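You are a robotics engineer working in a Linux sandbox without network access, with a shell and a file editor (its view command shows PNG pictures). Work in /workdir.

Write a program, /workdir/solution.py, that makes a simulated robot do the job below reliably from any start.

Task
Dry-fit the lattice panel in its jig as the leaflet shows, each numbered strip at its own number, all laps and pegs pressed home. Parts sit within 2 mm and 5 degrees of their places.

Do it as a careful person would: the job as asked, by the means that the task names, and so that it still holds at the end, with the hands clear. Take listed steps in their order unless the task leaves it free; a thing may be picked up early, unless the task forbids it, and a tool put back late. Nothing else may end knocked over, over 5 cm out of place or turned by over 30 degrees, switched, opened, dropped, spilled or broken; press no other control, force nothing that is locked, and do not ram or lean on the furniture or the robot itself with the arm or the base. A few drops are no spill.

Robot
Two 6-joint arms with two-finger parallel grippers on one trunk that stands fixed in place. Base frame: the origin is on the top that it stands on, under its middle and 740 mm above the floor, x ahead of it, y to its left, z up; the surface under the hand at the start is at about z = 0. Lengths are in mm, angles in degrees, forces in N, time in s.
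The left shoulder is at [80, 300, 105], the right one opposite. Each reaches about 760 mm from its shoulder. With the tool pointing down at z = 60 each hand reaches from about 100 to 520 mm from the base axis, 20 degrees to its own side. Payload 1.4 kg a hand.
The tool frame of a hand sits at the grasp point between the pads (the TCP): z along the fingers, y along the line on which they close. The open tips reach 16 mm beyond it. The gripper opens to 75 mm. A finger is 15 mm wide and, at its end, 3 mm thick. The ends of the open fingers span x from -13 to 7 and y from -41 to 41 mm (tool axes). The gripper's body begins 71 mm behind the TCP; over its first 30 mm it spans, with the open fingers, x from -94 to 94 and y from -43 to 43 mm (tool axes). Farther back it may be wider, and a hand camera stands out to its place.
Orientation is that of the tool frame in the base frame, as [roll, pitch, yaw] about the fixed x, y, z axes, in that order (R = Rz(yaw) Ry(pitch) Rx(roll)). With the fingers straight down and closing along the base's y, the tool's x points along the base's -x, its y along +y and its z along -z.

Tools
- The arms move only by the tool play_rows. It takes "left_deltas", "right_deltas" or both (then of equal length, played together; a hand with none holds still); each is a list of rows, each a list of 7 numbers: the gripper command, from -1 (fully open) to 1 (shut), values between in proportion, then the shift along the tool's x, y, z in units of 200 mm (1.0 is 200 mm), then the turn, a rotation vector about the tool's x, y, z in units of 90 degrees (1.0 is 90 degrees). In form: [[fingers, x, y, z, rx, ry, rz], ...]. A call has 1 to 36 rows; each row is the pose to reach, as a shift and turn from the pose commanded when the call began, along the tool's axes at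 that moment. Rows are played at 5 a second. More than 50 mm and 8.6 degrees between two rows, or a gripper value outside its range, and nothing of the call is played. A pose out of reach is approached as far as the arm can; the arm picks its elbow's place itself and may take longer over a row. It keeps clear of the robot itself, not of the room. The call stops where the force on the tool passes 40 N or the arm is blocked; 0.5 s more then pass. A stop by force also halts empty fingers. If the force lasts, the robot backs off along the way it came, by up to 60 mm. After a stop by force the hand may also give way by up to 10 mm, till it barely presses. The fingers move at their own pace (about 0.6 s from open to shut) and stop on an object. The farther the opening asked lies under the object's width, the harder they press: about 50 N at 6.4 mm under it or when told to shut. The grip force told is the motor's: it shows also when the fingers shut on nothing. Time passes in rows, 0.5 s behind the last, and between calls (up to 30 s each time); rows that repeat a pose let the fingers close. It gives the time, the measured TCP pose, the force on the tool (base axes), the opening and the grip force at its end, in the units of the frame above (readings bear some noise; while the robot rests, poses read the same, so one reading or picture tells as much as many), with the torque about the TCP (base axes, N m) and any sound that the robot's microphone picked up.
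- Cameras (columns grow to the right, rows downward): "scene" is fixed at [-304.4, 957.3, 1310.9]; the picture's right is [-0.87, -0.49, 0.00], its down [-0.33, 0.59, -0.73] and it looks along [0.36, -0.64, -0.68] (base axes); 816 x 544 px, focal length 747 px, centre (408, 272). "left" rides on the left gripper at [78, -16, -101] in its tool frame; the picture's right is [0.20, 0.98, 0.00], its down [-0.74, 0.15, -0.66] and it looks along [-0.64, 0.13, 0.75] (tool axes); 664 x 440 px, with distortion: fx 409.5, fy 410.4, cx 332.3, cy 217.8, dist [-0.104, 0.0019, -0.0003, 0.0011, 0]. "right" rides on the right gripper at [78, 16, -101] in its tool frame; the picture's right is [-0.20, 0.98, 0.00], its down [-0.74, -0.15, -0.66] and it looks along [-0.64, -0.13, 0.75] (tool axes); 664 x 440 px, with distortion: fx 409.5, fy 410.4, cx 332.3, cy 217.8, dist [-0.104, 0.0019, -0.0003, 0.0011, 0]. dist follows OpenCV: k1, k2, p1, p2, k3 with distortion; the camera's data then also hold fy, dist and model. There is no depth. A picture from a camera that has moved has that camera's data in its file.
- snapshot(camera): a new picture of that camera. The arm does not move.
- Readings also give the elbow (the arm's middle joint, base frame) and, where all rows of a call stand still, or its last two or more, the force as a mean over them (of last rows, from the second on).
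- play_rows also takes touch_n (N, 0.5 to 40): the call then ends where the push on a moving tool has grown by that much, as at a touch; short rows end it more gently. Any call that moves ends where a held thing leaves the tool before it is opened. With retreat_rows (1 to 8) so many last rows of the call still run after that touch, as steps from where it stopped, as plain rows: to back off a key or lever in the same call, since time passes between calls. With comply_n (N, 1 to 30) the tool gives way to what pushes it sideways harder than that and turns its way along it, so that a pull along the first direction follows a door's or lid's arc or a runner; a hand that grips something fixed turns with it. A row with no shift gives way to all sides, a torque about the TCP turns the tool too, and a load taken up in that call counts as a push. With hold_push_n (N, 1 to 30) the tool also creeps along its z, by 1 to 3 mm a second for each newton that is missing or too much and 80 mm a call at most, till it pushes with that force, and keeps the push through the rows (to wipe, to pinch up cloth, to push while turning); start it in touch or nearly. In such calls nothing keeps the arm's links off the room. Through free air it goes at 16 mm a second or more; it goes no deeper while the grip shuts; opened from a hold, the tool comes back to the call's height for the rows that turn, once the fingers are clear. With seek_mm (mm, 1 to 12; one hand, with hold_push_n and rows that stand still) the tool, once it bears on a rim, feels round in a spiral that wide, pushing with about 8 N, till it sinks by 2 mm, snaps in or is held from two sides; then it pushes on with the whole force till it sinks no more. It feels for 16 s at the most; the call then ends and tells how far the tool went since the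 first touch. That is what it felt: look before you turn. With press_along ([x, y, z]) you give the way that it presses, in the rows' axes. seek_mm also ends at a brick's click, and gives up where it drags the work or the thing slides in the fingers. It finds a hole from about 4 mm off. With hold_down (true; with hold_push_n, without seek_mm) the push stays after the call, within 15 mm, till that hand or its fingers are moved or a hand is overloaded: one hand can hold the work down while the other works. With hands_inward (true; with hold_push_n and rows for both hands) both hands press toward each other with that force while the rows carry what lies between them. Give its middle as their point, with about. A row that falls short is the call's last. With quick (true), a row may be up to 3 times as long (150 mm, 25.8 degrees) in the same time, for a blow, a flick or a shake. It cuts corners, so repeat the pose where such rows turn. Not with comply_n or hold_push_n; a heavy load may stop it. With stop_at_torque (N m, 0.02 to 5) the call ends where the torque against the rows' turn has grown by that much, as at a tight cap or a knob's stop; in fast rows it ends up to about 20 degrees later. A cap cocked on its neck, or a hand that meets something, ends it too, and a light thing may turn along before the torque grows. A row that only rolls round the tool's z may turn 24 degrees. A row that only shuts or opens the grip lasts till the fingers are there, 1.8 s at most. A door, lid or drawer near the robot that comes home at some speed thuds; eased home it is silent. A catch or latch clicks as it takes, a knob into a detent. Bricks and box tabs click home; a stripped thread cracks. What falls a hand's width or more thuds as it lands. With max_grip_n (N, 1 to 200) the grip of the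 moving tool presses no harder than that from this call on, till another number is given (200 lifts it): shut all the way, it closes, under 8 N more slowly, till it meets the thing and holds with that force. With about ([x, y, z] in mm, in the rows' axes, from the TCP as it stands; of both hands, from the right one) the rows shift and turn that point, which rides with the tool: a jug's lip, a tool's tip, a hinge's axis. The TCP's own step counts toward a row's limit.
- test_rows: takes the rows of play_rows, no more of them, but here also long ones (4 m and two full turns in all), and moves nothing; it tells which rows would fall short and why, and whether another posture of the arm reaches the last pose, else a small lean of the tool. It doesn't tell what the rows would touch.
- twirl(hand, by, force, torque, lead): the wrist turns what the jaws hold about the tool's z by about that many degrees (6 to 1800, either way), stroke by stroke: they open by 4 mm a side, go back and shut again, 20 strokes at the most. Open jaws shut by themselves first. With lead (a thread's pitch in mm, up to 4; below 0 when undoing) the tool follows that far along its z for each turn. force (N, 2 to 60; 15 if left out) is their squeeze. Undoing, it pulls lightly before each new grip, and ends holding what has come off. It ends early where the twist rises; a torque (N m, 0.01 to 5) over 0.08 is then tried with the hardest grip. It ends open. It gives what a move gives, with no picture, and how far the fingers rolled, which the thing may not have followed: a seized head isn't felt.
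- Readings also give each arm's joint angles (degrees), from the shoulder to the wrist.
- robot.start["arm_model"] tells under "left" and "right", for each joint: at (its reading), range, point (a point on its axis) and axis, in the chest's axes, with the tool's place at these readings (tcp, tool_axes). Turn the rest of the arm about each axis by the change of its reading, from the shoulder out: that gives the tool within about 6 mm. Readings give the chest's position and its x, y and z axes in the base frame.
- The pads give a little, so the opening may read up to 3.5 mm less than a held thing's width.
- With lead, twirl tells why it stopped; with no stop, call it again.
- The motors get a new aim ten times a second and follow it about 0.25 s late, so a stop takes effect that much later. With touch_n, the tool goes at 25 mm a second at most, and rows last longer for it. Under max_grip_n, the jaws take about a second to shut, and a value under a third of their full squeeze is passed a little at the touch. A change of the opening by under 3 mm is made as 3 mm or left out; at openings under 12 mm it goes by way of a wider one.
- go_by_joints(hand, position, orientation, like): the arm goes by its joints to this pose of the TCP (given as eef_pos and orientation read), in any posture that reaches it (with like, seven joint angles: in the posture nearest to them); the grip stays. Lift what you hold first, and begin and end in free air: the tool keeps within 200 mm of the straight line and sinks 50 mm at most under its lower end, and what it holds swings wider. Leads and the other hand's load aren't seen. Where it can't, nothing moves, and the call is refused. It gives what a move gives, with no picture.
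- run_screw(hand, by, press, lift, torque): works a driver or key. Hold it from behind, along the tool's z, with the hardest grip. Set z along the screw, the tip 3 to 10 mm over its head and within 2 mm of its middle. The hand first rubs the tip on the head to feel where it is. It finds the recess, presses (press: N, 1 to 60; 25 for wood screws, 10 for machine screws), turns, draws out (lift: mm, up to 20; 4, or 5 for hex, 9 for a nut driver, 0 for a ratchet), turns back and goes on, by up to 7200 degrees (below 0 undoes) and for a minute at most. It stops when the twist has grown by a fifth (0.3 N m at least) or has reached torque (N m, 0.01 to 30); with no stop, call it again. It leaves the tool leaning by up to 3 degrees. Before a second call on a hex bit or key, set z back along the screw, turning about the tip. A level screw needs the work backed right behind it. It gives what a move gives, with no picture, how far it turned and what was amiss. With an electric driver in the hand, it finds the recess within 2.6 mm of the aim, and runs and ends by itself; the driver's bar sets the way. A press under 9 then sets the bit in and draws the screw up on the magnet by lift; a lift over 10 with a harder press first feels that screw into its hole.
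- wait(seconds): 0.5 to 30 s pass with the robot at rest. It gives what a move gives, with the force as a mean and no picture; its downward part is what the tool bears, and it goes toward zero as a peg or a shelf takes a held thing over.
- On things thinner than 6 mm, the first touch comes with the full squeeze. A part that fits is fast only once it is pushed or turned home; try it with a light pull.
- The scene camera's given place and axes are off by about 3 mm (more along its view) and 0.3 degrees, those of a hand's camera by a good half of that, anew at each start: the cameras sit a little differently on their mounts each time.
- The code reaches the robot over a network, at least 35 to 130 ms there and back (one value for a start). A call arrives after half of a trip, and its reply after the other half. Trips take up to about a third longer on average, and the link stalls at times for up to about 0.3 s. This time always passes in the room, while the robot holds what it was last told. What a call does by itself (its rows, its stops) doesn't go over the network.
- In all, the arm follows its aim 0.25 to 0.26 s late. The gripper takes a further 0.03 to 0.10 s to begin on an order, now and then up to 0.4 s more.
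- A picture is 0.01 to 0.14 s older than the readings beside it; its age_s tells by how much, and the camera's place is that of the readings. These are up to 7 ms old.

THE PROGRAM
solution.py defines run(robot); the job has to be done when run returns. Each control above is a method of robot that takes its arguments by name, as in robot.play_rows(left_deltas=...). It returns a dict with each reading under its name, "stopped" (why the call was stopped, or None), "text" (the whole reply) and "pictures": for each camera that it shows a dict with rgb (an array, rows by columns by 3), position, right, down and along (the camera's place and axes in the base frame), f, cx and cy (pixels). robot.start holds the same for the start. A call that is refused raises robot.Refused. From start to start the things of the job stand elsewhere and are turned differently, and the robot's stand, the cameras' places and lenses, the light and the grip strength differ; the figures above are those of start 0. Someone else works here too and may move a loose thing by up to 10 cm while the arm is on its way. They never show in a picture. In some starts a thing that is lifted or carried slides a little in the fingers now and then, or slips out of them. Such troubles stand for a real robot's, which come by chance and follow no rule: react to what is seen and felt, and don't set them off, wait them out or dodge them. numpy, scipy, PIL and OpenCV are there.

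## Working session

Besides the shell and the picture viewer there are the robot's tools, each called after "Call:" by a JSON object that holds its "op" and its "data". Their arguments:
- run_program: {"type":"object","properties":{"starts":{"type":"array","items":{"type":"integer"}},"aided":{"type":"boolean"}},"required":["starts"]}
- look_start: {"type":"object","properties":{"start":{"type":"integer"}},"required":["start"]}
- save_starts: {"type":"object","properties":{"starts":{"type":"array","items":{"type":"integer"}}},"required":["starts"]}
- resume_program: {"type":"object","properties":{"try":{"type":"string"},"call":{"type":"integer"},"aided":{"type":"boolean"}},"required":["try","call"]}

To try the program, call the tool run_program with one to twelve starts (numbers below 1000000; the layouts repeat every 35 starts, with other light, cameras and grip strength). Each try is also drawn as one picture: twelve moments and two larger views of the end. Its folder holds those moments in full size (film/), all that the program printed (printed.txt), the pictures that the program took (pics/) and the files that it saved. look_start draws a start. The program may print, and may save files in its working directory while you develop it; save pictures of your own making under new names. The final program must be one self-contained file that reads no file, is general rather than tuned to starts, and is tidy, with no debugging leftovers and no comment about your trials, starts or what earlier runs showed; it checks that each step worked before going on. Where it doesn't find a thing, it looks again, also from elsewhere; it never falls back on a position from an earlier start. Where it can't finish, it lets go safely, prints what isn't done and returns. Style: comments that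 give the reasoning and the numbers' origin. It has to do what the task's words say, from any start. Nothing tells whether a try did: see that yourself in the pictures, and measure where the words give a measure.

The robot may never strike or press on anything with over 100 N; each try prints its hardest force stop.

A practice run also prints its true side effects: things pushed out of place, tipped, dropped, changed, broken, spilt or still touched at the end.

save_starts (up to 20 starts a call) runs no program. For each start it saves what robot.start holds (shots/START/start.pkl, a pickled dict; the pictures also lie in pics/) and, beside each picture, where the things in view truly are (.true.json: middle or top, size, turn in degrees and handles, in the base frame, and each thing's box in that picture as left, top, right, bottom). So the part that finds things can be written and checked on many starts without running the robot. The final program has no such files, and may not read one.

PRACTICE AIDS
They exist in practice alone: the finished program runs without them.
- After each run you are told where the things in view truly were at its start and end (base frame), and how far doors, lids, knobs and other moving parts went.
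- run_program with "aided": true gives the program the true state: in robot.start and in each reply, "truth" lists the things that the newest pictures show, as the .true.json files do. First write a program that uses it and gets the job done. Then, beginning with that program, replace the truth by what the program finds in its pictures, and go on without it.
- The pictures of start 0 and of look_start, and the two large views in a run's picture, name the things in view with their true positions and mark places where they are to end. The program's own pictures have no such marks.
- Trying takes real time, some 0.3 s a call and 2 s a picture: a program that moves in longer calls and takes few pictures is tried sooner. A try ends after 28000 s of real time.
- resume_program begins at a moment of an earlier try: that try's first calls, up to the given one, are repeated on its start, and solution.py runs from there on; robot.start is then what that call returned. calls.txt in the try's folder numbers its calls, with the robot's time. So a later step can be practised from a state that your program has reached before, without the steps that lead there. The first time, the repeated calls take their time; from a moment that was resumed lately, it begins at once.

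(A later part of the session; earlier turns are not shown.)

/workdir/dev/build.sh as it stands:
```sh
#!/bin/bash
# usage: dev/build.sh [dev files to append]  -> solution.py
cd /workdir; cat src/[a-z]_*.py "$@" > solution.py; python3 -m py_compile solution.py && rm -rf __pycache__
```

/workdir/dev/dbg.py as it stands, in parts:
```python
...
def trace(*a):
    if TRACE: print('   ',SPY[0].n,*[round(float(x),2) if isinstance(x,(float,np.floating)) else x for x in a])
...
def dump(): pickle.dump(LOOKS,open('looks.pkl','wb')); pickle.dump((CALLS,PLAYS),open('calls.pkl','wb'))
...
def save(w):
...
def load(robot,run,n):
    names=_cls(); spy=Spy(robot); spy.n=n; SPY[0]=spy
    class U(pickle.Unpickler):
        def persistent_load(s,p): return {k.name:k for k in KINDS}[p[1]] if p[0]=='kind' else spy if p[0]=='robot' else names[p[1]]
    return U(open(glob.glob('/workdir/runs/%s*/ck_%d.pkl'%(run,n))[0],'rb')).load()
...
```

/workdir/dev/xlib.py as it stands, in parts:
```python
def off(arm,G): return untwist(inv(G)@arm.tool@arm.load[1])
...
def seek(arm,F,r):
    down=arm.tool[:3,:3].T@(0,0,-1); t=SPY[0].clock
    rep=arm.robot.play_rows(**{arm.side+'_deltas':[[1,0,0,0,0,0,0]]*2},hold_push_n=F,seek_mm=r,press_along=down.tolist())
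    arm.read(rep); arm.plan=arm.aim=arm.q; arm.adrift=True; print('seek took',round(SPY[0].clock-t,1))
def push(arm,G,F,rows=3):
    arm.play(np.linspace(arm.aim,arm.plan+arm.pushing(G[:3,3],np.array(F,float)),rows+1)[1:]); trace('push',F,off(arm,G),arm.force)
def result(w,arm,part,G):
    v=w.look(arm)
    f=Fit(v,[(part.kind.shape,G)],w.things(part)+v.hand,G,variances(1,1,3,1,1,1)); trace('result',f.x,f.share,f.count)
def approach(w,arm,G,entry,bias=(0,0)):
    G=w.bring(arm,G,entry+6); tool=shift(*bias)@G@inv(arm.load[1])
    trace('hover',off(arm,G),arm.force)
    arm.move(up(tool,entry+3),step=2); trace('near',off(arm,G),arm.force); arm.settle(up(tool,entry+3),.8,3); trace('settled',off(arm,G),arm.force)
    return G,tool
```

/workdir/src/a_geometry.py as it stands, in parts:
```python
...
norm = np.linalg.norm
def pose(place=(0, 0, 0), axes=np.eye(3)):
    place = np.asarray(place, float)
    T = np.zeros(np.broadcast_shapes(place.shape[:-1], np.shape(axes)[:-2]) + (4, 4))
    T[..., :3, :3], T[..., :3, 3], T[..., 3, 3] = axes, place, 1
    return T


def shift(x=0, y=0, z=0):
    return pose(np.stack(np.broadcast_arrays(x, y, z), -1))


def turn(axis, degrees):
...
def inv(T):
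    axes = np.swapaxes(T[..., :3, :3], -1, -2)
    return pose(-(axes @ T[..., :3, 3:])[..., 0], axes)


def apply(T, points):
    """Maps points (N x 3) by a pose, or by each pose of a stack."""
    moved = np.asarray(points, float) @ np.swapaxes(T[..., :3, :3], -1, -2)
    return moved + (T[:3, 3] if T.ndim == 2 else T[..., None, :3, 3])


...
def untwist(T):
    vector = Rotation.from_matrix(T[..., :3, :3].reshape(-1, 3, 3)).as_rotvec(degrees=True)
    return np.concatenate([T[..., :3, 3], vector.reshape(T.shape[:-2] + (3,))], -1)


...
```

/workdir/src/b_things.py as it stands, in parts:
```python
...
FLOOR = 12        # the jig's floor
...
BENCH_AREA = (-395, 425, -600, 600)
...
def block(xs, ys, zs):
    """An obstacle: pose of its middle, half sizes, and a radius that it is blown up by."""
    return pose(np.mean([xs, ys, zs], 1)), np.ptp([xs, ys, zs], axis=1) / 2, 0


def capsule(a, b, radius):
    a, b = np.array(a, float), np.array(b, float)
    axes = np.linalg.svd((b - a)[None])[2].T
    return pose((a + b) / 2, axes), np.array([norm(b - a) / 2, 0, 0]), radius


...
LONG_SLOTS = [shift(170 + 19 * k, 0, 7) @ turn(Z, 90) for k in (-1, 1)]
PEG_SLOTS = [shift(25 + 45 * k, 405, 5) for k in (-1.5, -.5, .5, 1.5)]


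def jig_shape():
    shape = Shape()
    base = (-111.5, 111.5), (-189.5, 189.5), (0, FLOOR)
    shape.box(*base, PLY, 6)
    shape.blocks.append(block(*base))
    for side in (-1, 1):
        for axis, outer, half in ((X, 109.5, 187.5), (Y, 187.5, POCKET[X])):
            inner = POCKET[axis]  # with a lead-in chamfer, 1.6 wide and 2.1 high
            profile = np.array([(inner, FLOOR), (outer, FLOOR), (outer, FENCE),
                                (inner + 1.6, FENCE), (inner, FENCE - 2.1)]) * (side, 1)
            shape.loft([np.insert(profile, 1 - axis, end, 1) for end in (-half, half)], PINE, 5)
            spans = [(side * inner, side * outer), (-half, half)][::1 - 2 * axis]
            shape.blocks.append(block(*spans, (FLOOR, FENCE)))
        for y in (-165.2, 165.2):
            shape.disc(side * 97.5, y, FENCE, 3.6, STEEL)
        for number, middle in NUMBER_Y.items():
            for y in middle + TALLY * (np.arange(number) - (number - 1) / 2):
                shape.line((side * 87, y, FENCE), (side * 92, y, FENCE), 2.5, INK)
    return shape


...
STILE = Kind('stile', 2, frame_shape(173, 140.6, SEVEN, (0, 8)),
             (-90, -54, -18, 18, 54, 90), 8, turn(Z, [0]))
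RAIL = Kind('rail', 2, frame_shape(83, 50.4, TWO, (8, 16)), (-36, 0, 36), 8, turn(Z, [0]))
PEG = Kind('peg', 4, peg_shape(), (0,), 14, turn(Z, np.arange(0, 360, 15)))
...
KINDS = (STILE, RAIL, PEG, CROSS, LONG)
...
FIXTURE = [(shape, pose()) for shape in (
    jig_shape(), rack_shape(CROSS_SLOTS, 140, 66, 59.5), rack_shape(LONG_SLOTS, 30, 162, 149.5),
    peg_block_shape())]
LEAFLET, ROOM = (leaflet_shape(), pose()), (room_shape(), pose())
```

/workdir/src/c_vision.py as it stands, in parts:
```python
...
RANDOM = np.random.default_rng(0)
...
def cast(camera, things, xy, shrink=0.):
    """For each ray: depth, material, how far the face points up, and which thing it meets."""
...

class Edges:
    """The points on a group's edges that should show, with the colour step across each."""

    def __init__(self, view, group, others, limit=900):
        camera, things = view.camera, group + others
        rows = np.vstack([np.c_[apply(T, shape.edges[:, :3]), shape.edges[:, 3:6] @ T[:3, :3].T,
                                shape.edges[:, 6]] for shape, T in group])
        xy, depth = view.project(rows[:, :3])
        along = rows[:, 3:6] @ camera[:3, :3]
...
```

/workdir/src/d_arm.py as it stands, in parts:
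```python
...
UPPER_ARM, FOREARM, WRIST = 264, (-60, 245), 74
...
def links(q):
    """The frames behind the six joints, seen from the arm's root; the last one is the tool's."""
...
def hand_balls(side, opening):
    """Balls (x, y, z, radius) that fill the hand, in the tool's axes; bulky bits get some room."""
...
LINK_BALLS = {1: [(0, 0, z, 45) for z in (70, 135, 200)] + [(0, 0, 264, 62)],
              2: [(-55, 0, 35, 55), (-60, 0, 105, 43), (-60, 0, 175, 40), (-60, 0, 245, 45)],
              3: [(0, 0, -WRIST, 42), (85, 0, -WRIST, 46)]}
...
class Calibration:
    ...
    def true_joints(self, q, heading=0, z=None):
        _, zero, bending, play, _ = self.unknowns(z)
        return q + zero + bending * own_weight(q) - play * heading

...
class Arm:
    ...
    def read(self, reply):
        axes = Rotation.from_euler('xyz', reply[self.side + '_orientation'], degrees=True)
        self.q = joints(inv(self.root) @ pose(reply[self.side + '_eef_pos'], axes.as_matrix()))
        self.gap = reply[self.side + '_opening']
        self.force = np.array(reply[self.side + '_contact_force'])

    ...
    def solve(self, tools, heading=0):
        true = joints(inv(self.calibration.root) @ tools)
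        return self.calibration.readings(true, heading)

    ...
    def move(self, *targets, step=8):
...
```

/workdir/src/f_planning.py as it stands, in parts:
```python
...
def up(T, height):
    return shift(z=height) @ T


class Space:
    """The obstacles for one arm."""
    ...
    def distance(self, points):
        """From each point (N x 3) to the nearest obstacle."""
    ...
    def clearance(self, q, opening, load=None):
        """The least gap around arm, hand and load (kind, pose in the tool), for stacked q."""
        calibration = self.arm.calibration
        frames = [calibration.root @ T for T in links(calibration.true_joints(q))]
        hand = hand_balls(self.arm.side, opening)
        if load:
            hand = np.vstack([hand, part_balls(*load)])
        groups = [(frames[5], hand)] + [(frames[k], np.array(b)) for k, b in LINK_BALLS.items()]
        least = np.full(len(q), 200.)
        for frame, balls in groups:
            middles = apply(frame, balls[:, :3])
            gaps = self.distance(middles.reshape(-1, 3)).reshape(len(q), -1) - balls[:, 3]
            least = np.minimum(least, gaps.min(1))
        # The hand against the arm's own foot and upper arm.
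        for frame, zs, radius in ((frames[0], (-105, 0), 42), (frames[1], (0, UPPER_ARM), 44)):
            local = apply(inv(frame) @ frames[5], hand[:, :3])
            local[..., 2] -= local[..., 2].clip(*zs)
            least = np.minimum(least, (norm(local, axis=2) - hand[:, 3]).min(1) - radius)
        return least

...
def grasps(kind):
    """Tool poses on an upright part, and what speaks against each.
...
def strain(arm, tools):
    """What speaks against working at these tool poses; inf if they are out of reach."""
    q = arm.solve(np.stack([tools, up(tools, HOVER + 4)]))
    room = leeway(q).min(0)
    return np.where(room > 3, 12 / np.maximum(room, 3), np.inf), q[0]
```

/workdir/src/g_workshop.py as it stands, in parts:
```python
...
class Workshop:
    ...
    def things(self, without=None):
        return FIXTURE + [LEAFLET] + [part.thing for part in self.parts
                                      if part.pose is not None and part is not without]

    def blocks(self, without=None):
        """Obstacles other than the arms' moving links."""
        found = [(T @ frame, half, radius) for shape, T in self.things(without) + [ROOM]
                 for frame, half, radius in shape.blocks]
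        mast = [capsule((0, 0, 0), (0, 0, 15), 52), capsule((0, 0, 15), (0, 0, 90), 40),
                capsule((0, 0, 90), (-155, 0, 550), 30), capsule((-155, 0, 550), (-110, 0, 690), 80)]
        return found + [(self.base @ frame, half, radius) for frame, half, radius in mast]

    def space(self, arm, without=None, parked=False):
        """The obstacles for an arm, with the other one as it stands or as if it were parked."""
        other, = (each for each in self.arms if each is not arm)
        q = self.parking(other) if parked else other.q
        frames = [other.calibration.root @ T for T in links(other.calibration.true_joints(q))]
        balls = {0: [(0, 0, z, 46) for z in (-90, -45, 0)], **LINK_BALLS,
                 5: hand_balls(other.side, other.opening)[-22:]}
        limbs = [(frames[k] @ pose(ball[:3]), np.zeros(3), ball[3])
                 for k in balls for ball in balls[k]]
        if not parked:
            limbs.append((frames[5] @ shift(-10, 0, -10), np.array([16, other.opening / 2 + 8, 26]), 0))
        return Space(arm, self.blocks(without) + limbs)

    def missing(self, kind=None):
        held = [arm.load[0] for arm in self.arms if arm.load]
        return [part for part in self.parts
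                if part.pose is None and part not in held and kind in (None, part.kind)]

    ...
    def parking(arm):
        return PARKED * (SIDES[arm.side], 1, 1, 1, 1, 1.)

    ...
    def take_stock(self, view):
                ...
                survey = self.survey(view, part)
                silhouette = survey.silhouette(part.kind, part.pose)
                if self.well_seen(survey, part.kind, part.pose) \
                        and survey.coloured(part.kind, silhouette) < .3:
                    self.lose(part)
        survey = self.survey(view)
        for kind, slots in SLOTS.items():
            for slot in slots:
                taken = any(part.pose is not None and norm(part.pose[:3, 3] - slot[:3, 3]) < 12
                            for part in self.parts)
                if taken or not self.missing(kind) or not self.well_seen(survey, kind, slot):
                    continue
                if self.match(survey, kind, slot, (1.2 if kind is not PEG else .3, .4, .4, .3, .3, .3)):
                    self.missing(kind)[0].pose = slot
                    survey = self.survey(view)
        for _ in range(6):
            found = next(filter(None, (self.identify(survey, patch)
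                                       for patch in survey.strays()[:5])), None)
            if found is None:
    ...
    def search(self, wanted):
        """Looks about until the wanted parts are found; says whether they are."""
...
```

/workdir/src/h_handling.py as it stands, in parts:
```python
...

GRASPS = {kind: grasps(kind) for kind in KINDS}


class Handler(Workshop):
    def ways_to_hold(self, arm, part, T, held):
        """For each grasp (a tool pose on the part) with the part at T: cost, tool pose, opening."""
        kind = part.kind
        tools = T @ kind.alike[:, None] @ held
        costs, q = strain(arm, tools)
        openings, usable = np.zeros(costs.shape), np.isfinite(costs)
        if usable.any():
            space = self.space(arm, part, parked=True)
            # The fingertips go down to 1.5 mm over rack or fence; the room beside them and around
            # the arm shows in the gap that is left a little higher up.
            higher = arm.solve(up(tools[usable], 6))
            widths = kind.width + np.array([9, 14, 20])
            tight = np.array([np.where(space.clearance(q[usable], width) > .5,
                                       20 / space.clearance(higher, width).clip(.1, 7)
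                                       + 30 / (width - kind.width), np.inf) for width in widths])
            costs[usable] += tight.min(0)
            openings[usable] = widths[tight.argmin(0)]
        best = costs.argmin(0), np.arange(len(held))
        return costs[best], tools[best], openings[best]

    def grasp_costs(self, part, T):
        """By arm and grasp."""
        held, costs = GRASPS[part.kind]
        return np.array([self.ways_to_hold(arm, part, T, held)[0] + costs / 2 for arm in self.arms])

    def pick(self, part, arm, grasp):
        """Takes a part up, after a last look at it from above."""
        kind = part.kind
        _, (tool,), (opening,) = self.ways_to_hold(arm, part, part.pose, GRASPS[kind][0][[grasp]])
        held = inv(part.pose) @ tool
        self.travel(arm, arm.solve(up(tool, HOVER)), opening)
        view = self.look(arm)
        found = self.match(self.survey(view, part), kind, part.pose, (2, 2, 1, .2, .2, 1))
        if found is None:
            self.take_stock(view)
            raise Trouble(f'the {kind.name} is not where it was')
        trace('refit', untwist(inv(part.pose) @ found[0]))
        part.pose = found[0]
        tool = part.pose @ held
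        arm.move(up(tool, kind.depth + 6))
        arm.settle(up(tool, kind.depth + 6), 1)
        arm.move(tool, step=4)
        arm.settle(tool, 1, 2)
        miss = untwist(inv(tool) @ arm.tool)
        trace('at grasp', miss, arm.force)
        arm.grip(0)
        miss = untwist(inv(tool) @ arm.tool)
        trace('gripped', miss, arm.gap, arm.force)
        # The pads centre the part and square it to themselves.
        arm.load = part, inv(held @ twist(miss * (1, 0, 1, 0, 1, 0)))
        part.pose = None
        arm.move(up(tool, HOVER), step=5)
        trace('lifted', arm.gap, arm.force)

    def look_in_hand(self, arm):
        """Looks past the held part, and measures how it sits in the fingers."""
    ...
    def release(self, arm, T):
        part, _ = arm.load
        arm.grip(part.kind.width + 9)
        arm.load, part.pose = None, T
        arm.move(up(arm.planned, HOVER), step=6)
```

Call:
{"op": "resume_program", "data": {"try": "012_start3", "call": 108}}

```text
start 3: the program ran to its end; ended at 437 s after 902 calls; force stops 0; side effects: none; picture: runs/014_start3/film.png
truly, at the start (base frame, mm): frame stile middle [321.0, -219.0, 8.0], turned -5.0 degrees; frame rail middle [352.0, -410.0, 8.0], turned 60.0 degrees; frame stile middle [346.0, -291.0, 8.0], turned -2.0 degrees; frame rail middle [513.0, -419.0, 8.0], turned -45.0 degrees; numbered cross strip middle [147.0, 181.0, 9.0], turned -69.0 degrees; numbered cross strip middle [253.0, 305.0, 16.0], turned -90.0 degrees; numbered cross strip middle [310.0, 222.0, 9.0], turned 6.0 degrees; numbered cross strip middle [335.0, 305.0, 16.0], turned -90.0 degrees; numbered cross strip middle [376.0, 305.0, 16.0], turned -90.0 degrees; numbered cross strip middle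 [417.0, 305.0, 16.0], turned -90.0 degrees; numbered cross strip middle [458.0, 305.0, 16.0], turned -90.0 degrees; long notched strip middle [461.0, 15.0, 16.0], turned -90.0 degrees; long notched strip middle [499.0, 15.0, 16.0], turned -90.0 degrees; corner peg middle [267.0, 420.0, 23.0], turned -90.0 degrees; corner peg middle [312.0, 420.0, 23.0], turned -90.0 degrees; corner peg middle [357.0, 420.0, 23.0], turned -90.0 degrees
truly, at the end (base frame, mm): frame stile middle [321.0, -219.0, 8.0], turned -5.0 degrees; frame rail middle [352.0, -410.0, 8.0], turned 60.0 degrees; frame stile middle [377.0, 15.0, 20.0], turned 90.0 degrees; frame rail middle [513.0, -419.0, 8.0], turned -45.0 degrees; numbered cross strip middle [147.0, 181.0, 9.0], turned -69.0 degrees; numbered cross strip middle [253.0, 305.0, 16.0], turned -90.0 degrees; numbered cross strip middle [335.0, 305.0, 16.0], turned -90.0 degrees; numbered cross strip middle [376.0, 305.0, 16.0], turned -90.0 degrees; numbered cross strip middle [417.0, 305.0, 16.0], turned -90.0 degrees; numbered cross strip middle [458.0, 305.0, 16.0], turned -90.0 degrees; long notched strip middle [461.0, 15.0, 16.0], turned -90.0 degrees; long notched strip middle [499.0, 15.0, 16.0], turned -90.0 degrees; corner peg middle [267.0, 420.0, 23.0], turned -90.0 degrees; corner peg middle [312.0, 420.0, 23.0], turned -90.0 degrees; corner peg middle [357.0, 420.0, 23.0], turned -90.0 degrees; corner peg middle [402.0, 420.0, 23.0], turned -90.0 degrees
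900 193.86242651939392
```

```bash
cd /workdir && cat > tmp/p4.py <<'E'
exec(open('/workdir/dev/lib.py').read())
import re,collections
out,qr=pickle.load(open(glob.glob('/workdir/runs/014*/tests.pkl')[0],'rb'))
why=collections.Counter(); rowsF=collections.Counter()
B=[];OK=[]
for k,qs,op,t in out:
    m=re.search(r'\(row (\d+): ([^;]*);',t)
    if not m: why[(k,t[:30])]+=1; OK+=[(k,q,op) for q in qs[11:]]; continue
    r=int(m.group(1)); why[(k,m.group(2))]+=1; rowsF[r]+=1
    if r>=13 and 'meet' in m.group(2): B.append((k,qs[r-2],qs[r-1],op,m.group(2),t)); OK+=[(k,q,op) for q in qs[11:r-1]]
print(why); print(sorted(rowsF.items())); print(len(B),len(OK)); print(B[0][5]); print(B[5][5])
pickle.dump((B,OK,qr),open('/workdir/tmp/keep.pkl','wb'))
root=shift(60,300,105)
def seg(p,a,b):
    a=np.array(a,float);b=np.array(b,float); t=(((p-a)@(b-a))/((b-a)@(b-a))).clip(0,1); return norm(p-a-t[...,None]*(b-a),axis=-1)
def gaps(q,op):
    fr=[root@T for T in links(q)]; hb=hand_balls('left',op)
    P=np.vstack([apply(fr[5],hb[:,:3])]+[apply(fr[k],np.array(b)[:,:3]) for k,b in LINK_BALLS.items() if k>1]); R=np.r_[hb[:,3],[b[3] for k,bb in LINK_BALLS.items() if k>1 for b in bb]]
    res=[]
    for name,a,b in (('mast',(0,0,0),(0,0,90)),('pole',(0,0,90),(-155,0,550)),('own',(60,300,0),(60,300,105)),('oth',(60,-300,0),(60,-300,105)),('ownup',fr[1][:3,3],fr[2][:3,3])):
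        d=seg(P,a,b)-R
        if name=='ownup': d=d[:len(hb)]
        res.append((d.min(),name,int(d.argmin())))
    return min(res)
G=collections.defaultdict(list)
for k,a,b,op,wy,t in B:
    g=gaps((a+b)/2,op); G[(g[1],wy[-12:],g[2] if g[2]>=72 else 'finger')].append(g[0])
for key in sorted(G,key=str): print(key,len(G[key]),np.percentile(G[key],[0,25,50,75,100]).round())
G=collections.defaultdict(list)
for k,q,op in OK[::3]:
    g=gaps(q,op); G[(g[1],g[2] if g[2]>=72 else 'finger')].append(g[0])
print('ok')
for key in sorted(G,key=str): print(key,len(G[key]),np.percentile(G[key],[0,2,10]).round())
E
OMP_NUM_THREADS=1 python3 tmp/p4.py
```

```text
Counter({(1, "the arm would meet the robot's body"): 169, (2, "the arm would meet the robot's body"): 151, (0, "the arm would meet the robot's body"): 147, (1, 'every row is in reach'): 121, (0, 'every row is in reach'): 106, (2, 'every row is in reach'): 73, (2, 'the arm would meet the other arm'): 50, (0, 'joint 4 at its end (1 is at the shoulder)'): 19, (0, 'the arm would meet the other arm'): 16, (2, 'joint 4 at its end (1 is at the shoulder)'): 14, (0, 'joint 6 at its end (1 is at the shoulder)'): 9, (2, 'joint 6 at its end (1 is at the shoulder)'): 8, (1, 'joint 6 at its end (1 is at the shoulder)'): 5, (2, 'joint 4, 6 at its end (1 is at the shoulder)'): 4, (1, 'joint 4 at its end (1 is at the shoulder)'): 3, (0, 'joint 4, 6 at its end (1 is at the shoulder)'): 3, (1, 'joint 4, 6 at its end (1 is at the shoulder)'): 2})
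[(9, 10), (10, 69), (11, 104), (12, 110), (13, 2), (14, 2), (15, 5), (16, 3), (17, 1), (18, 5), (19, 7), (20, 4), (21, 7), (22, 5), (23, 12), (24, 12), (25, 14), (26, 12), (27, 17), (28, 19), (29, 19), (30, 28), (31, 22), (32, 27), (33, 29), (34, 29), (35, 26)]
307 12277
left hand would fall short: row 24, 25, 26, 27, 28, 29, 30, 31, 32, 33, 34, 35 (row 24: the arm would meet the robot's body; short by 4.0 mm and 0.0 degrees; no clear posture reaches the last pose from here)
left hand would fall short: row 30, 31, 32, 33, 34, 35 (row 30: the arm would meet the robot's body; short by 3.0 mm and 0.0 degrees; no clear posture reaches the last pose from here)
('mast', "robot's body", 'finger') 1 [15. 15. 15. 15. 15.]
('mast', "robot's body", 72) 2 [22. 23. 24. 25. 26.]
('mast', "robot's body", 75) 2 [25. 25. 26. 26. 26.]
('mast', "robot's body", 78) 1 [39. 39. 39. 39. 39.]
('mast', "robot's body", 80) 1 [24. 24. 24. 24. 24.]
('mast', "robot's body", 85) 4 [21. 33. 43. 52. 61.]
('oth', "robot's body", 'finger') 17 [ 59.  69.  75.  90. 103.]
('oth', "robot's body", 73) 1 [60. 60. 60. 60. 60.]
('oth', "robot's body", 74) 4 [52. 56. 67. 79. 86.]
('oth', "robot's body", 75) 1 [63. 63. 63. 63. 63.]
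('oth', "robot's body", 78) 4 [49. 75. 84. 86. 88.]
('oth', "robot's body", 85) 7 [71. 74. 77. 81. 87.]
('oth', "robot's body", 91) 8 [46. 51. 62. 70. 81.]
('oth', 'he other arm', 'finger') 3 [44. 46. 48. 54. 60.]
('oth', 'he other arm', 72) 1 [55. 55. 55. 55. 55.]
('oth', 'he other arm', 74) 2 [50. 53. 56. 59. 63.]
('oth', 'he other arm', 75) 1 [70. 70. 70. 70. 70.]
('oth', 'he other arm', 78) 2 [42. 43. 45. 46. 47.]
('oth', 'he other arm', 85) 1 [50. 50. 50. 50. 50.]
('oth', 'he other arm', 91) 6 [30. 39. 46. 52. 67.]
('own', "robot's body", 85) 1 [34. 34. 34. 34. 34.]
('ownup', "robot's body", 'finger') 13 [24. 38. 47. 52. 65.]
('ownup', "robot's body", 72) 9 [38. 39. 42. 45. 59.]
('ownup', "robot's body", 74) 4 [34. 35. 36. 38. 39.]
('ownup', "robot's body", 75) 2 [39. 45. 52. 58. 64.]
('ownup', "robot's body", 77) 6 [29. 31. 35. 46. 53.]
('ownup', "robot's body", 78) 13 [32. 35. 39. 45. 57.]
('ownup', "robot's body", 80) 24 [35. 41. 43. 49. 69.]
('ownup', "robot's body", 81) 1 [42. 42. 42. 42. 42.]
('ownup', "robot's body", 82) 2 [36. 36. 36. 36. 36.]
('ownup', "robot's body", 83) 1 [48. 48. 48. 48. 48.]
('ownup', "robot's body", 85) 61 [22. 31. 33. 39. 71.]
('pole', "robot's body", 'finger') 4 [ 7. 10. 11. 13. 14.]
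('pole', "robot's body", 72) 5 [15. 21. 21. 21. 22.]
('pole', "robot's body", 73) 2 [22. 24. 26. 28. 30.]
('pole', "robot's body", 75) 1 [13. 13. 13. 13. 13.]
('pole', "robot's body", 78) 7 [14. 16. 17. 21. 26.]
('pole', "robot's body", 80) 2 [27. 28. 30. 31. 32.]
('pole', "robot's body", 83) 1 [6. 6. 6. 6. 6.]
('pole', "robot's body", 84) 2 [4. 6. 7. 8. 9.]
('pole', "robot's body", 85) 32 [ 1.  7. 11. 26. 71.]
('pole', "robot's body", 88) 1 [19. 19. 19. 19. 19.]
('pole', "robot's body", 90) 1 [13. 13. 13. 13. 13.]
('pole', "robot's body", 91) 26 [-19.  -7.   4.  13.  36.]
('pole', 'he other arm', 85) 5 [26. 27. 37. 39. 71.]
('pole', 'he other arm', 87) 10 [30. 56. 62. 66. 71.]
('pole', 'he other arm', 88) 2 [23. 27. 31. 35. 38.]
ok
('mast', 'finger') 149 [23. 37. 62.]
('mast', 72) 69 [25. 29. 57.]
('mast', 73) 1 [143. 143. 143.]
('mast', 74) 5 [52. 52. 54.]
('mast', 75) 16 [34. 34. 43.]
('mast', 77) 2 [42. 42. 43.]
('mast', 78) 37 [33. 33. 64.]
('mast', 80) 21 [78. 80. 92.]
('mast', 84) 1 [46. 46. 46.]
('mast', 85) 182 [23. 30. 48.]
('oth', 'finger') 107 [46. 62. 74.]
('oth', 72) 61 [62. 72. 90.]
('oth', 74) 53 [57. 59. 74.]
('oth', 75) 3 [71. 71. 72.]
('oth', 78) 27 [52. 53. 62.]
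('oth', 85) 152 [52. 73. 88.]
('oth', 91) 61 [31. 42. 53.]
('ownup', 'finger') 197 [27. 36. 56.]
('ownup', 72) 86 [41. 45. 56.]
('ownup', 74) 37 [39. 40. 48.]
('ownup', 75) 26 [51. 54. 62.]
('ownup', 77) 48 [32. 37. 54.]
('ownup', 78) 161 [36. 44. 54.]
('ownup', 80) 275 [40. 46. 62.]
('ownup', 82) 20 [44. 45. 57.]
('ownup', 84) 1 [54. 54. 54.]
('ownup', 85) 1052 [26. 34. 48.]
('pole', 'finger') 87 [10. 19. 36.]
('pole', 72) 138 [23. 28. 46.]
('pole', 73) 14 [36. 36. 42.]
('pole', 74) 12 [16. 18. 25.]
('pole', 75) 29 [15. 18. 37.]
('pole', 77) 4 [70. 71. 74.]
('pole', 78) 112 [20. 21. 27.]
('pole', 80) 60 [29. 33. 48.]
('pole', 83) 4 [11. 12. 16.]
('pole', 84) 3 [15. 15. 16.]
('pole', 85) 569 [ 7. 14. 29.]
('pole', 86) 17 [163. 172. 196.]
('pole', 87) 18 [28. 37. 56.]
('pole', 88) 22 [22. 25. 35.]
('pole', 89) 3 [31. 32. 34.]
('pole', 90) 2 [18. 19. 20.]
('pole', 91) 149 [-9. -2.  7.]
```

```bash
cd /workdir && cat > tmp/p5.py <<'E'
exec(open('/workdir/dev/lib.py').read())
B,OK,qr=pickle.load(open('/workdir/tmp/keep.pkl','rb'))
root=shift(60,300,105)
def balls(q,op):
    fr=[root@T for T in links(q)]; hb=hand_balls('left',op)
    P=np.vstack([apply(fr[5],hb[:,:3])]+[apply(fr[k],np.array(b)[:,:3]) for k,b in LINK_BALLS.items() if k>1]); R=np.r_[hb[:,3],[b[3] for k,bb in LINK_BALLS.items() if k>1 for b in bb]]
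    return P,R,fr
import pickle
BB=[(k,)+balls((a+b)/2,op)+(wy,) for k,a,b,op,wy,t in B]; OO=[(k,)+balls(q,op) for k,q,op in OK[::2]]
def boxd(P,lo,hi): return norm(np.maximum(np.maximum(np.array(lo)-P,P-hi),0),axis=-1)
from scipy.optimize import minimize
def fitbox(name,sel,x0):
    PB=np.array([b[1] for b in BB if sel(b)]); RB=np.array([b[2] for b in BB if sel(b)])
    PO=np.array([o[1] for o in OO]); RO=np.array([o[2] for o in OO])
    c=(np.array(x0[:3])+x0[3:6])/2; keep=(norm(PO-c,axis=2)-RO).min(1)<200; PO,RO=PO[keep],RO[keep]
    def g(x,P,R): return (boxd(P,x[:3],x[3:6])-R).min(1)-x[6]
    def f(x): return np.log1p((g(x,PB,RB)/5)**2).sum()+np.log1p((np.minimum(g(x,PO,RO),0)/5)**2).sum()
    r=minimize(f,x0,method='Powell'); print(name,r.x.round(),r.fun); print(np.sort(g(r.x,PB,RB)).round()); print(np.sort(g(r.x,PO,RO))[:15].round())
fitbox('oth',lambda b:b[0]==2 and 'body' in b[4] and b[3][5][1,3]<-120,[24,-400,0,96,-200,60,20])
fitbox('oth',lambda b:b[0]==2 and 'body' in b[4] and b[3][5][1,3]<-120,[50,-310,0,70,-290,100,60])
for b in BB:
    if b[0]==2 and b[3][5][1,3]<-120:
        P,R=b[1],b[2]; d=boxd(P,(60,-300,0),(60,-300,100))-R; i=d.argmin(); print(b[4][-10:],i,(P[i]-(60,-300,0)).round(),R[i].round(),d[i].round(), (b[3][5][:3,3]-(60,-300,0)).round())
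E
OMP_NUM_THREADS=1 python3 tmp/p5.py
```

```text
oth [ 143. -400.    0.   90. -147.   60.   18.] 100.61316125828208
[-12.  -9.  -2.  -1.  -1.  -0.  -0.   0.   1.   1.   1.   1.   2.   2.   2.   3.   3.   3.   3.   3.   4.   4.   5.   5.   6.   6.   7.   7.   9.  10.  10.  11.  13.  13.  13.  18.  19.  23.  23.
  24.  25.  28.  30.  39.  40.  46.  47.  54.  60.  62.]
[-17. -14. -14. -13. -11.  -8.  -8.  -8.  -6.  -4.  -4.  -3.  -3.  -3.  -3.]
oth [ 141. -310.    2.    1. -253.   33.   92.] 58.20386794676223
[-11. -10. -10.  -7.  -7.  -6.  -6.  -6.  -5.  -3.  -2.  -1.  -1.  -1.  -0.   0.   0.   1.   1.   1.   1.   1.   2.   2.   2.   3.   3.   3.   3.   5.   6.   6.   6.   7.   7.   7.   7.   7.   7.
   7.   8.   9.   9.  10.  11.  11.  17.  17.  22.  42.]
[-10. -10.  -8.  -8.  -7.  -7.  -5.  -5.  -4.  -4.  -4.  -3.  -3.  -2.  -2.]
bot's body 68 [ 48.  81. 151.] 13.0 94.0 [ 38. 111.  68.]
bot's body 68 [ 52.  51. 151.] 13.0 75.0 [52. 85. 69.]
 other arm 91 [ 50.  17. 179.] 46.0 49.0 [105. 127.  24.]
 other arm 68 [-45.  70. 154.] 13.0 86.0 [-54. 107.  72.]
bot's body 68 [ -1.  78. 122.] 13.0 67.0 [-21. 127.  51.]
bot's body 85 [49. 85. 62.] 27.0 71.0 [189.  94.  23.]
bot's body 78 [ 19. 101. 120.] 19.0 86.0 [-17. 121.  47.]
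 other arm 72 [ 11.  65. 139.] 19.0 58.0 [ 54. 121.  47.]
 other arm 74 [-41.  88. 173.] 19.0 102.0 [-57. 146.  75.]
 other arm 91 [  0.  52. 189.] 46.0 57.0 [-35. 124.  22.]
 other arm 91 [-80.  83. 214.] 46.0 116.0 [-43. 164.  45.]
bot's body 64 [  1.  84. 149.] 13.0 84.0 [ 28. 115.  69.]
bot's body 91 [ -5.  61. 210.] 46.0 80.0 [ 54. 122.  29.]
bot's body 72 [ 24.  77. 130.] 19.0 67.0 [ 48. 119.  25.]
 other arm 74 [ 34.  59. 107.] 19.0 50.0 [ 87. 123.  26.]
bot's body 74 [ -9.  84. 168.] 19.0 89.0 [ -6. 121.  58.]
bot's body 74 [  8. 130. 151.] 19.0 120.0 [-22. 173.  48.]
bot's body 68 [ 43.  91. 127.] 13.0 91.0 [ 26. 123.  44.]
 other arm 74 [  0.  83. 147.] 19.0 76.0 [-38. 130.  49.]
bot's body 64 [ 16.  70. 135.] 13.0 67.0 [ 27. 119.  62.]
 other arm 78 [ 55.  35. 115.] 19.0 48.0 [104.  23.  48.]
bot's body 74 [ 19.  72. 116.] 19.0 58.0 [ 57. 125.  21.]
bot's body 91 [  9.  71. 167.] 46.0 52.0 [-113.  127.   37.]
bot's body 91 [ 29.  62. 192.] 46.0 68.0 [-17. 130.  26.]
bot's body 3 [ 6. 97. 28.] 2.0 95.0 [  0. 125.  39.]
bot's body 68 [ 43.  58. 138.] 13.0 68.0 [ 30. 117.  64.]
 other arm 74 [ 62.  49. 125.] 19.0 64.0 [ 79. 108.  28.]
 other arm 78 [ 27.  53. 119.] 19.0 43.0 [80. 54. 55.]
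 other arm 64 [-22. 103. 126.] 13.0 95.0 [-48. 158.  54.]
 other arm 74 [-72.  90. 190.] 19.0 127.0 [-60. 151.  93.]
bot's body 91 [  5.  60. 191.] 46.0 63.0 [-119.  114.   62.]
 other arm 75 [-21.  85. 121.] 19.0 71.0 [-94.  93.  62.]
bot's body 67 [27. 67. 91.] 13.0 59.0 [62. 96. 42.]
bot's body 3 [-3. 95. 56.] 2.0 94.0 [ -6. 124.  67.]
 other arm 91 [  5.  38. 191.] 46.0 53.0 [ 74. 128.  39.]
bot's body 68 [ 19.  91. 131.] 13.0 85.0 [ 14. 128.  49.]
bot's body 85 [-45.  76. 159.] 27.0 80.0 [  9. 126.  35.]
 other arm 74 [-100.  114.  157.] 19.0 143.0 [-85. 178.  62.]
bot's body 68 [ 48.  74. 112.] 13.0 75.0 [ 42. 112.  31.]
 other arm 91 [-54.  65. 194.] 46.0 80.0 [-155.  155.   59.]
bot's body 3 [ 23. 102.  52.] 2.0 103.0 [ 29. 120.  61.]
 other arm 74 [-34.  77. 155.] 19.0 82.0 [-48. 139.  59.]
bot's body 85 [-10.  99.  75.] 27.0 73.0 [125. 126.  30.]
 other arm 64 [ 25.  32. 145.] 13.0 47.0 [65. 71. 68.]
bot's body 78 [100.  39.  93.] 19.0 88.0 [151.  37.  26.]
bot's body 68 [ 36.  86. 122.] 13.0 82.0 [ 28. 119.  38.]
bot's body 68 [ 61.  37. 149.] 13.0 73.0 [51. 83. 67.]
bot's body 91 [ -1.  63. 201.] 46.0 72.0 [ 40. 129.  17.]
bot's body 85 [ 30.  82. 157.] 27.0 77.0 [31. 98. 13.]
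bot's body 73 [ 47.  64. 100.] 19.0 60.0 [ 79. 131.  17.]
bot's body 74 [ 21.  88. 134.] 19.0 78.0 [ 22. 129.  26.]
bot's body 85 [-29.  96. 146.] 27.0 83.0 [ 31. 119.  16.]
bot's body 68 [ 27.  61. 109.] 13.0 54.0 [ 42. 123.  39.]
 other arm 68 [-24.  69. 106.] 13.0 60.0 [-19. 133.  36.]
 other arm 74 [-59.  83. 129.] 19.0 87.0 [-36. 141.  32.]
bot's body 75 [ 38.  68. 132.] 19.0 65.0 [53. 96. 43.]
bot's body 68 [ 15.  78. 131.] 13.0 72.0 [-19. 128.  59.]
bot's body 78 [ 16.  94. 142.] 19.0 85.0 [-15. 119.  68.]
bot's body 64 [ 16.  77. 108.] 13.0 65.0 [ 25. 122.  25.]
bot's body 68 [ 23.  93. 128.] 13.0 86.0 [  2. 130.  43.]
 other arm 66 [  1. 109. 111.] 13.0 96.0 [  9. 147.  50.]
 other arm 91 [-16.  52. 203.] 46.0 71.0 [ 53. 129.  39.]
bot's body 64 [ -3.  79. 131.] 13.0 71.0 [ 24. 120.  58.]
bot's body 64 [ 23.  64. 131.] 13.0 61.0 [ 41. 107.  49.]
 other arm 91 [  7.  44. 175.] 46.0 42.0 [ 97. 165.  45.]
bot's body 78 [62. 27. 97.] 19.0 49.0 [109.   1.  32.]
 other arm 72 [  9. 111. 155.] 19.0 105.0 [-43. 151.  60.]
bot's body 85 [ 22. 112.  68.] 27.0 87.0 [155.  72.  27.]
bot's body 68 [-16.  80. 110.] 13.0 69.0 [ -0. 130.  31.]
bot's body 85 [ 22.  85. 169.] 27.0 85.0 [ 30. 106.  26.]
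bot's body 91 [ 30.  67. 169.] 46.0 55.0 [-94. 126.  41.]
bot's body 64 [ -1.  78. 151.] 13.0 80.0 [  6. 121.  72.]
bot's body 73 [ 16.  94. 133.] 19.0 82.0 [ 17. 133.  29.]
 other arm 64 [-53. 100. 123.] 13.0 102.0 [-58. 139.  44.]
 other arm 64 [ 25.  47. 135.] 13.0 50.0 [66. 64. 52.]
bot's body 91 [101.  67. 143.] 46.0 83.0 [-29. 137.  18.]
 other arm 85 [  7.  48. 165.] 27.0 54.0 [44. 83. 29.]
 other arm 91 [-32.  65. 211.] 46.0 87.0 [-51. 138.  25.]
bot's body 91 [ 31.  45. 179.] 46.0 50.0 [-48. 157.  33.]
```

```bash
cd /workdir
python3 - <<'E'
s=open('/workdir/src/g_workshop.py').read()
a=s.index("    def space(self"); b=s.index("    def missing(self")
s=s[:a]+'''    def space(self, arm, without=None, parked=False):
        """The obstacles for an arm, with the other one as it stands or as if it were parked."""
        other, = (each for each in self.arms if each is not arm)
        q = self.parking(other) if parked else other.q
        frames = [other.calibration.root @ T for T in links(other.calibration.true_joints(q))]
        balls = {0: [(0, 0, z, 46) for z in (-90, -45, 0, 30)], **LINK_BALLS,
                 5: hand_balls(other.side, other.opening)[-22:]}
        # The robot refuses to bring one arm closer than about 45 mm to the other.
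        limbs = [(frames[k] @ pose(ball[:3]), np.zeros(3), ball[3] + (45 if k == 0 else 25))
                 for k in balls for ball in balls[k]]
        limbs.append((frames[5] @ shift(-10, 0, -10), np.array([16, 45, 26]), 25))
        return Space(arm, self.blocks(without) + limbs)

'''+s[b:]
s=s.replace('''        return found + [(self.base @ frame, half, radius) for frame, half, radius in mast]''','''        plates = [block((24, 96), (y - 100, y + 100), (0, 1)) for y in (-300, 300)]
        return found + [(self.base @ frame, half, radius) for frame, half, radius in mast + plates]''')
open('/workdir/src/g_workshop.py','w').write(s)

s=open('/workdir/src/h_handling.py').read()
s=s.replace('''            tight = np.array([np.where(space.clearance(q[usable], width) > .5,
                                       20 / space.clearance(higher, width).clip(.1, 7)
                                       + 30 / (width - kind.width), np.inf) for width in widths])
''','''            tight = np.array([np.where(space.clearance(q[usable], width) > .5,
                                       21 / space.clearance(higher, width).clip(.1, 7) - 3 + cost,
                                       np.inf) for width, cost in zip(widths, (2, .6, 0))])
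''')
s=s.replace('''    def pick(self''','''    def stopovers(self, part):
        """Poses in which a part can be left standing, to be taken anew."""
        kind = part.kind
        if kind is PEG:
            return np.array([T for T in PEG_SLOTS + CORNERS if not self.taken(T)])
        count = 6000
        places = apply(self.base, RANDOM.uniform((0, -500, 0), (500, 500, 0), (count, 3)))
        spots = shift(*places.T[:2]) @ turn(Z, 15 * RANDOM.integers(24, size=count))
        xs = np.linspace(-1, 1, 21) * (kind.length / 2 + 10)
        ys = np.array([-1, 1, -1, 0, 1]) * (kind.width / 2 + np.array([9, 9, 3, 0, 3]))
        points = apply(spots, list(itertools.product(xs, ys, [0])))
        x0, x1, y0, y1 = BENCH_AREA
        keep = ((points[..., :2] > (x0 + 20, y0)) & (points[..., :2] < (x1, y1))).all((1, 2))
        spots, points = spots[keep], points[keep]
        # Only the bench, the fixture and the fitted frame are firm enough to stand on.
        firm = FIXTURE + [each.thing for each in self.parts
                          if each.fitted and each.kind in (STILE, RAIL)]
        heights = heights_of(firm, points).reshape(-1, len(xs), len(ys))
        tops = heights.max((1, 2))
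        borne = (heights[:, :, 2:] > tops[:, None, None] - .3).all(2)
        keep = np.all([borne[:, (side * xs > .15 * kind.length) & (side * xs < .3 * kind.length)]
                       .any(1) for side in (-1, 1)], 0)
        spots, points = up(spots, tops)[keep], points[keep] + tops[keep, None, None] * (0, 0, 1)
        feet = [capsule(*apply(arm.calibration.root, [(0, 0, -105), (0, 0, 0)]), 50)
                for arm in self.arms]
        blocks = [(T @ frame, half, radius) for shape, T in self.things(part)
                  if not any(shape is each for each, _ in firm)
                  for frame, half, radius in shape.blocks]
        room = Space(None, blocks + self.body() + feet).distance(points.reshape(-1, 3))
        return spots[room.reshape(len(spots), -1).min(1) > 8][:250]

    def plan(self, part, goal):
        """The best next move for a part: cost, arm, grasp, and the goal or a stopover."""
        def best(costs):
            arm, grasp = np.unravel_index(costs.argmin(), costs.shape)
            return costs.min(), self.arms[arm], grasp

        start, end = self.grasp_costs(part, part.pose), self.grasp_costs(part, goal)
        options = [(*best(start + end), goal)]
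        if options[0][0] > start.min() + end.min() + REGRASP:
            spots = self.stopovers(part)
            held, costs = GRASPS[part.kind]
            tools = spots.reshape(-1, 1, 1, 4, 4) @ part.kind.alike[:, None] @ held
            rough = np.stack([strain(arm, tools)[0].min(1) + costs / 2 for arm in self.arms], 1)
            rough = (rough + start).min((1, 2)) + (rough + end).min((1, 2))
            for k in np.argsort(rough)[:40]:
                if rough[k] + REGRASP < min(option[0] for option in options):
                    there = self.grasp_costs(part, spots[k])
                    cost, arm, grasp = best(start + there)
                    options.append((cost + (there + end).min() + REGRASP, arm, grasp, spots[k]))
        return min(options, key=lambda option: option[0])

    def pick(self''')
s=s.replace("GRASPS = {kind: grasps(kind) for kind in KINDS}\n","GRASPS = {kind: grasps(kind) for kind in KINDS}\nREGRASP = 5  # costs as much as a grasp that leans by 45 degrees or is 90 mm off the middle\n")
open('/workdir/src/h_handling.py','w').write(s)

s=open('/workdir/src/g_workshop.py').read()
a=s.index("    def blocks(self"); b=s.index("    def space(self")
s=s[:a]+'''    def body(self):
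        """The robot's mast, and the plates that the arms are screwed to."""
        blocks = [capsule((0, 0, 0), (0, 0, 15), 52), capsule((0, 0, 15), (0, 0, 90), 40),
                  capsule((0, 0, 90), (-155, 0, 550), 30),
                  capsule((-155, 0, 550), (-110, 0, 690), 80)]
        blocks += [block((24, 96), (y - 100, y + 100), (0, 1)) for y in (-300, 300)]
        return [(self.base @ frame, half, radius) for frame, half, radius in blocks]

    def blocks(self, without=None):
        """Obstacles other than the arms."""
        return self.body() + [(T @ frame, half, radius)
                              for shape, T in self.things(without) + [ROOM]
                              for frame, half, radius in shape.blocks]

    def taken(self, T):
        return any(part.pose is not None and norm(part.pose[:3, 3] - T[:3, 3]) < 12
                   for part in self.parts)

'''+s[b:]
s=s.replace('''                taken = any(part.pose is not None and norm(part.pose[:3, 3] - slot[:3, 3]) < 12
                            for part in self.parts)
                if taken or not self.missing(kind)''','''                if self.taken(slot) or not self.missing(kind)''')
open('/workdir/src/g_workshop.py','w').write(s)

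s=open('/workdir/src/c_vision.py').read()
s=s.replace('''class Edges:''','''def heights_of(things, points):
    """How high the things reach over some points."""
    far = 1e6
    xy = points.reshape(-1, 3)[:, :2] * (1, -1) / far
    return far - cast(shift(z=far) @ turn(X, 180), things, xy)[0]


class Edges:''')
open('/workdir/src/c_vision.py','w').write(s)
s=open('/workdir/src/b_things.py').read()
s=s.replace("\n\ndef jig_shape","CORNERS = [shift(x, y, FLOOR) for y in (-157, 157) for x in (67, -67)]\n\n\ndef jig_shape",1).replace("(-1.5, -.5, .5, 1.5)]\n\nCORNERS","(-1.5, -.5, .5, 1.5)]\nCORNERS")
open('/workdir/src/b_things.py','w').write(s)
s=open('/workdir/src/f_planning.py').read()
s=s.replace("(frames[1], (0, UPPER_ARM), 44)","(frames[1], (0, UPPER_ARM), 48)")
open('/workdir/src/f_planning.py','w').write(s)
E
grep -n "CORNERS" -B2 -A3 src/b_things.py
cat >> dev/xlib.py <<'E'
def fetch(w,parts,G):
    """picks a part ready for the goal, with stopovers"""
    for _ in range(4):
        t=time.process_time()
        (c,arm,g,T),p=min(((w.plan(p,G),p) for p in parts),key=lambda o:o[0][0])
        print('plan',round(c,1),p.kind.name,arm.side,untwist(GRASPS[p.kind][0][g]),'goal' if T is G else untwist(T),round(time.process_time()-t,1),'s')
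        w.pick(p,arm,g)
        if T is G: return p,arm
        T,tool=approach(w,arm,T,2)
        arm.move(up(tool,-1),step=2); trace('down',off(arm,T),arm.force)
        w.release(arm,T); parts=[p]
E
cat > dev/x2.py <<'E'
def run(robot):
    w=load(robot,'012',108)
    global VERBOSE
    try:
        VERBOSE=True
        for G,sx in ((shift(-67,0,12)@turn(Z,-90),-1),):
            p,arm=fetch(w,[p for p in w.parts if p.kind is STILE and not p.fitted],G)
            G,tool=approach(w,arm,G,6,(-sx*1.,0))
            arm.move(up(tool,0),step=2); trace('down',off(arm,G),arm.force)
            arm.plan=arm.solve(G@inv(arm.load[1]))
            push(arm,G,(sx*2.5,0,-1)); push(arm,G,(sx*1.5,0,-1))
            w.release(arm,G); p.fitted=True; result(w,arm,p,G)
            save(w); print('ck',w.robot.n)
        for G in (shift(0,-157,12),shift(0,157,12)@turn(Z,180)):
            p,arm=fetch(w,[p for p in w.parts if p.kind is RAIL and not p.fitted],G)
            save(w); print('ck',w.robot.n); G,tool=approach(w,arm,G,16)
            arm.move(up(tool,6),step=2); trace('down',off(arm,G),arm.force)
            seek(arm,15,4); trace('sought',off(arm,G),arm.force)
            w.look_in_hand(arm); trace('looked',off(arm,G))
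            w.release(arm,G); p.fitted=True; result(w,arm,p,G)
            save(w); print('ck',w.robot.n)
    except Exception: traceback.print_exc()
    dump()
E
dev/build.sh dev/dbg.py dev/xlib.py dev/x2.py
```

```text
84-LONG_SLOTS = [shift(170 + 19 * k, 0, 7) @ turn(Z, 90) for k in (-1, 1)]
85-PEG_SLOTS = [shift(25 + 45 * k, 405, 5) for k in (-1.5, -.5, .5, 1.5)]
86:CORNERS = [shift(x, y, FLOOR) for y in (-157, 157) for x in (67, -67)]
87-
88-
89-def jig_shape():
```

Call:
{"op": "resume_program", "data": {"try": "012_start3", "call": 108}}

```text
start 3: the program ran to its end; ended at 334 s after 9 calls; force stops 0; side effects: none; picture: runs/015_start3/film.png
truly, at the start (base frame, mm): frame stile middle [321.0, -219.0, 8.0], turned -5.0 degrees; frame rail middle [352.0, -410.0, 8.0], turned 60.0 degrees; frame stile middle [346.0, -291.0, 8.0], turned -2.0 degrees; frame rail middle [513.0, -419.0, 8.0], turned -45.0 degrees; numbered cross strip middle [147.0, 181.0, 9.0], turned -69.0 degrees; numbered cross strip middle [253.0, 305.0, 16.0], turned -90.0 degrees; numbered cross strip middle [310.0, 222.0, 9.0], turned 6.0 degrees; numbered cross strip middle [335.0, 305.0, 16.0], turned -90.0 degrees; numbered cross strip middle [376.0, 305.0, 16.0], turned -90.0 degrees; numbered cross strip middle [417.0, 305.0, 16.0], turned -90.0 degrees; numbered cross strip middle [458.0, 305.0, 16.0], turned -90.0 degrees; long notched strip middle [461.0, 15.0, 16.0], turned -90.0 degrees; long notched strip middle [499.0, 15.0, 16.0], turned -90.0 degrees; corner peg middle [267.0, 420.0, 23.0], turned -90.0 degrees; corner peg middle [312.0, 420.0, 23.0], turned -90.0 degrees; corner peg middle [357.0, 420.0, 23.0], turned -90.0 degrees
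truly, at the end (base frame, mm): frame stile middle [320.0, -232.0, 8.0], turned -5.0 degrees; frame rail middle [352.0, -410.0, 8.0], turned 60.0 degrees; frame stile middle [377.0, 15.0, 20.0], turned 90.0 degrees; frame rail middle [513.0, -419.0, 8.0], turned -45.0 degrees; numbered cross strip middle [147.0, 181.0, 9.0], turned -69.0 degrees; numbered cross strip middle [253.0, 305.0, 16.0], turned -90.0 degrees; numbered cross strip middle [335.0, 305.0, 16.0], turned -90.0 degrees; numbered cross strip middle [376.0, 305.0, 16.0], turned -90.0 degrees; numbered cross strip middle [417.0, 305.0, 16.0], turned -90.0 degrees; numbered cross strip middle [458.0, 305.0, 16.0], turned -90.0 degrees; long notched strip middle [461.0, 15.0, 16.0], turned -90.0 degrees; long notched strip middle [499.0, 15.0, 16.0], turned -90.0 degrees; corner peg middle [267.0, 420.0, 23.0], turned -90.0 degrees; corner peg middle [312.0, 420.0, 23.0], turned -90.0 degrees; corner peg middle [357.0, 420.0, 23.0], turned -90.0 degrees; corner peg middle [402.0, 420.0, 23.0], turned -90.0 degrees
plan 7.3 stile right [-18.25   0.    24.     0.   180.     0.  ] [ -24.5  -398.73    0.     -0.     -0.   -105.  ] 0.7 s
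    110 look right [-0.11  0.54  1.43  0.06  0.04 -0.1 ] 0.72 155
    110 refit [-1.94 -0.18  0.19 -0.05 -0.1  -0.21]
    114 at grasp [-0.11 -0.98  0.63  0.25  0.14  0.25] [ 0.4  1.1 -0.5]
    115 gripped [-0.13 -1.28  0.58  0.15  0.14  0.24] 31.2 [ 0.6  0.5 -1.2]
    116 lifted 31.2 [-0.1  0.3 -2.3]
  ! 117 ['stopped in row 4 (right hand): the held thing left the tool; the commanded pose is now the measured one']
Traceback (most recent call last):
  File "solution.py", line 1709, in run
    p,arm=fetch(w,[p for p in w.parts if p.kind is STILE and not p.fitted],G)
          ~~~~~^^^^^^^^^^^^^^^^^^^^^^^^^^^^^^^^^^^^^^^^^^^^^^^^^^^^^^^^^^^^^^
  File "solution.py", line 1700, in fetch
    T,tool=approach(w,arm,T,2)
           ~~~~~~~~^^^^^^^^^^^
  File "solution.py", line 1688, in approach
    G=w.bring(arm,G,entry+6); tool=shift(*bias)@G@inv(arm.load[1])
  File "solution.py", line 1595, in bring
    self.travel(arm, arm.solve(up(tool, HOVER)))
    ~~~~~~~~~~~^^^^^^^^^^^^^^^^^^^^^^^^^^^^^^^^^
  File "solution.py", line 1251, in travel
    arm.sweep(way)
    ~~~~~~~~~^^^^^
  File "solution.py", line 806, in sweep
    self.follow(np.array(path + path[-1:]))
    ~~~~~~~~~~~^^^^^^^^^^^^^^^^^^^^^^^^^^^^
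  File "solution.py", line 784, in follow
    self.play(path + np.array(aims) + self.bearing(path) + extra)
    ~~~~~~~~~^^^^^^^^^^^^^^^^^^^^^^^^^^^^^^^^^^^^^^^^^^^^^^^^^^^^
  File "solution.py", line 1626, in play
    try: _play(self,aims)
         ~~~~~^^^^^^^^^^^
  File "solution.py", line 774, in play
    raise Trouble(f'the {self.side} arm was stopped: {reply["stopped"] or "at its reach"}')
<run_path>.Trouble: the right arm was stopped: stopped in row 4 (right hand): the held thing left the tool; the commanded pose is now the measured one
```

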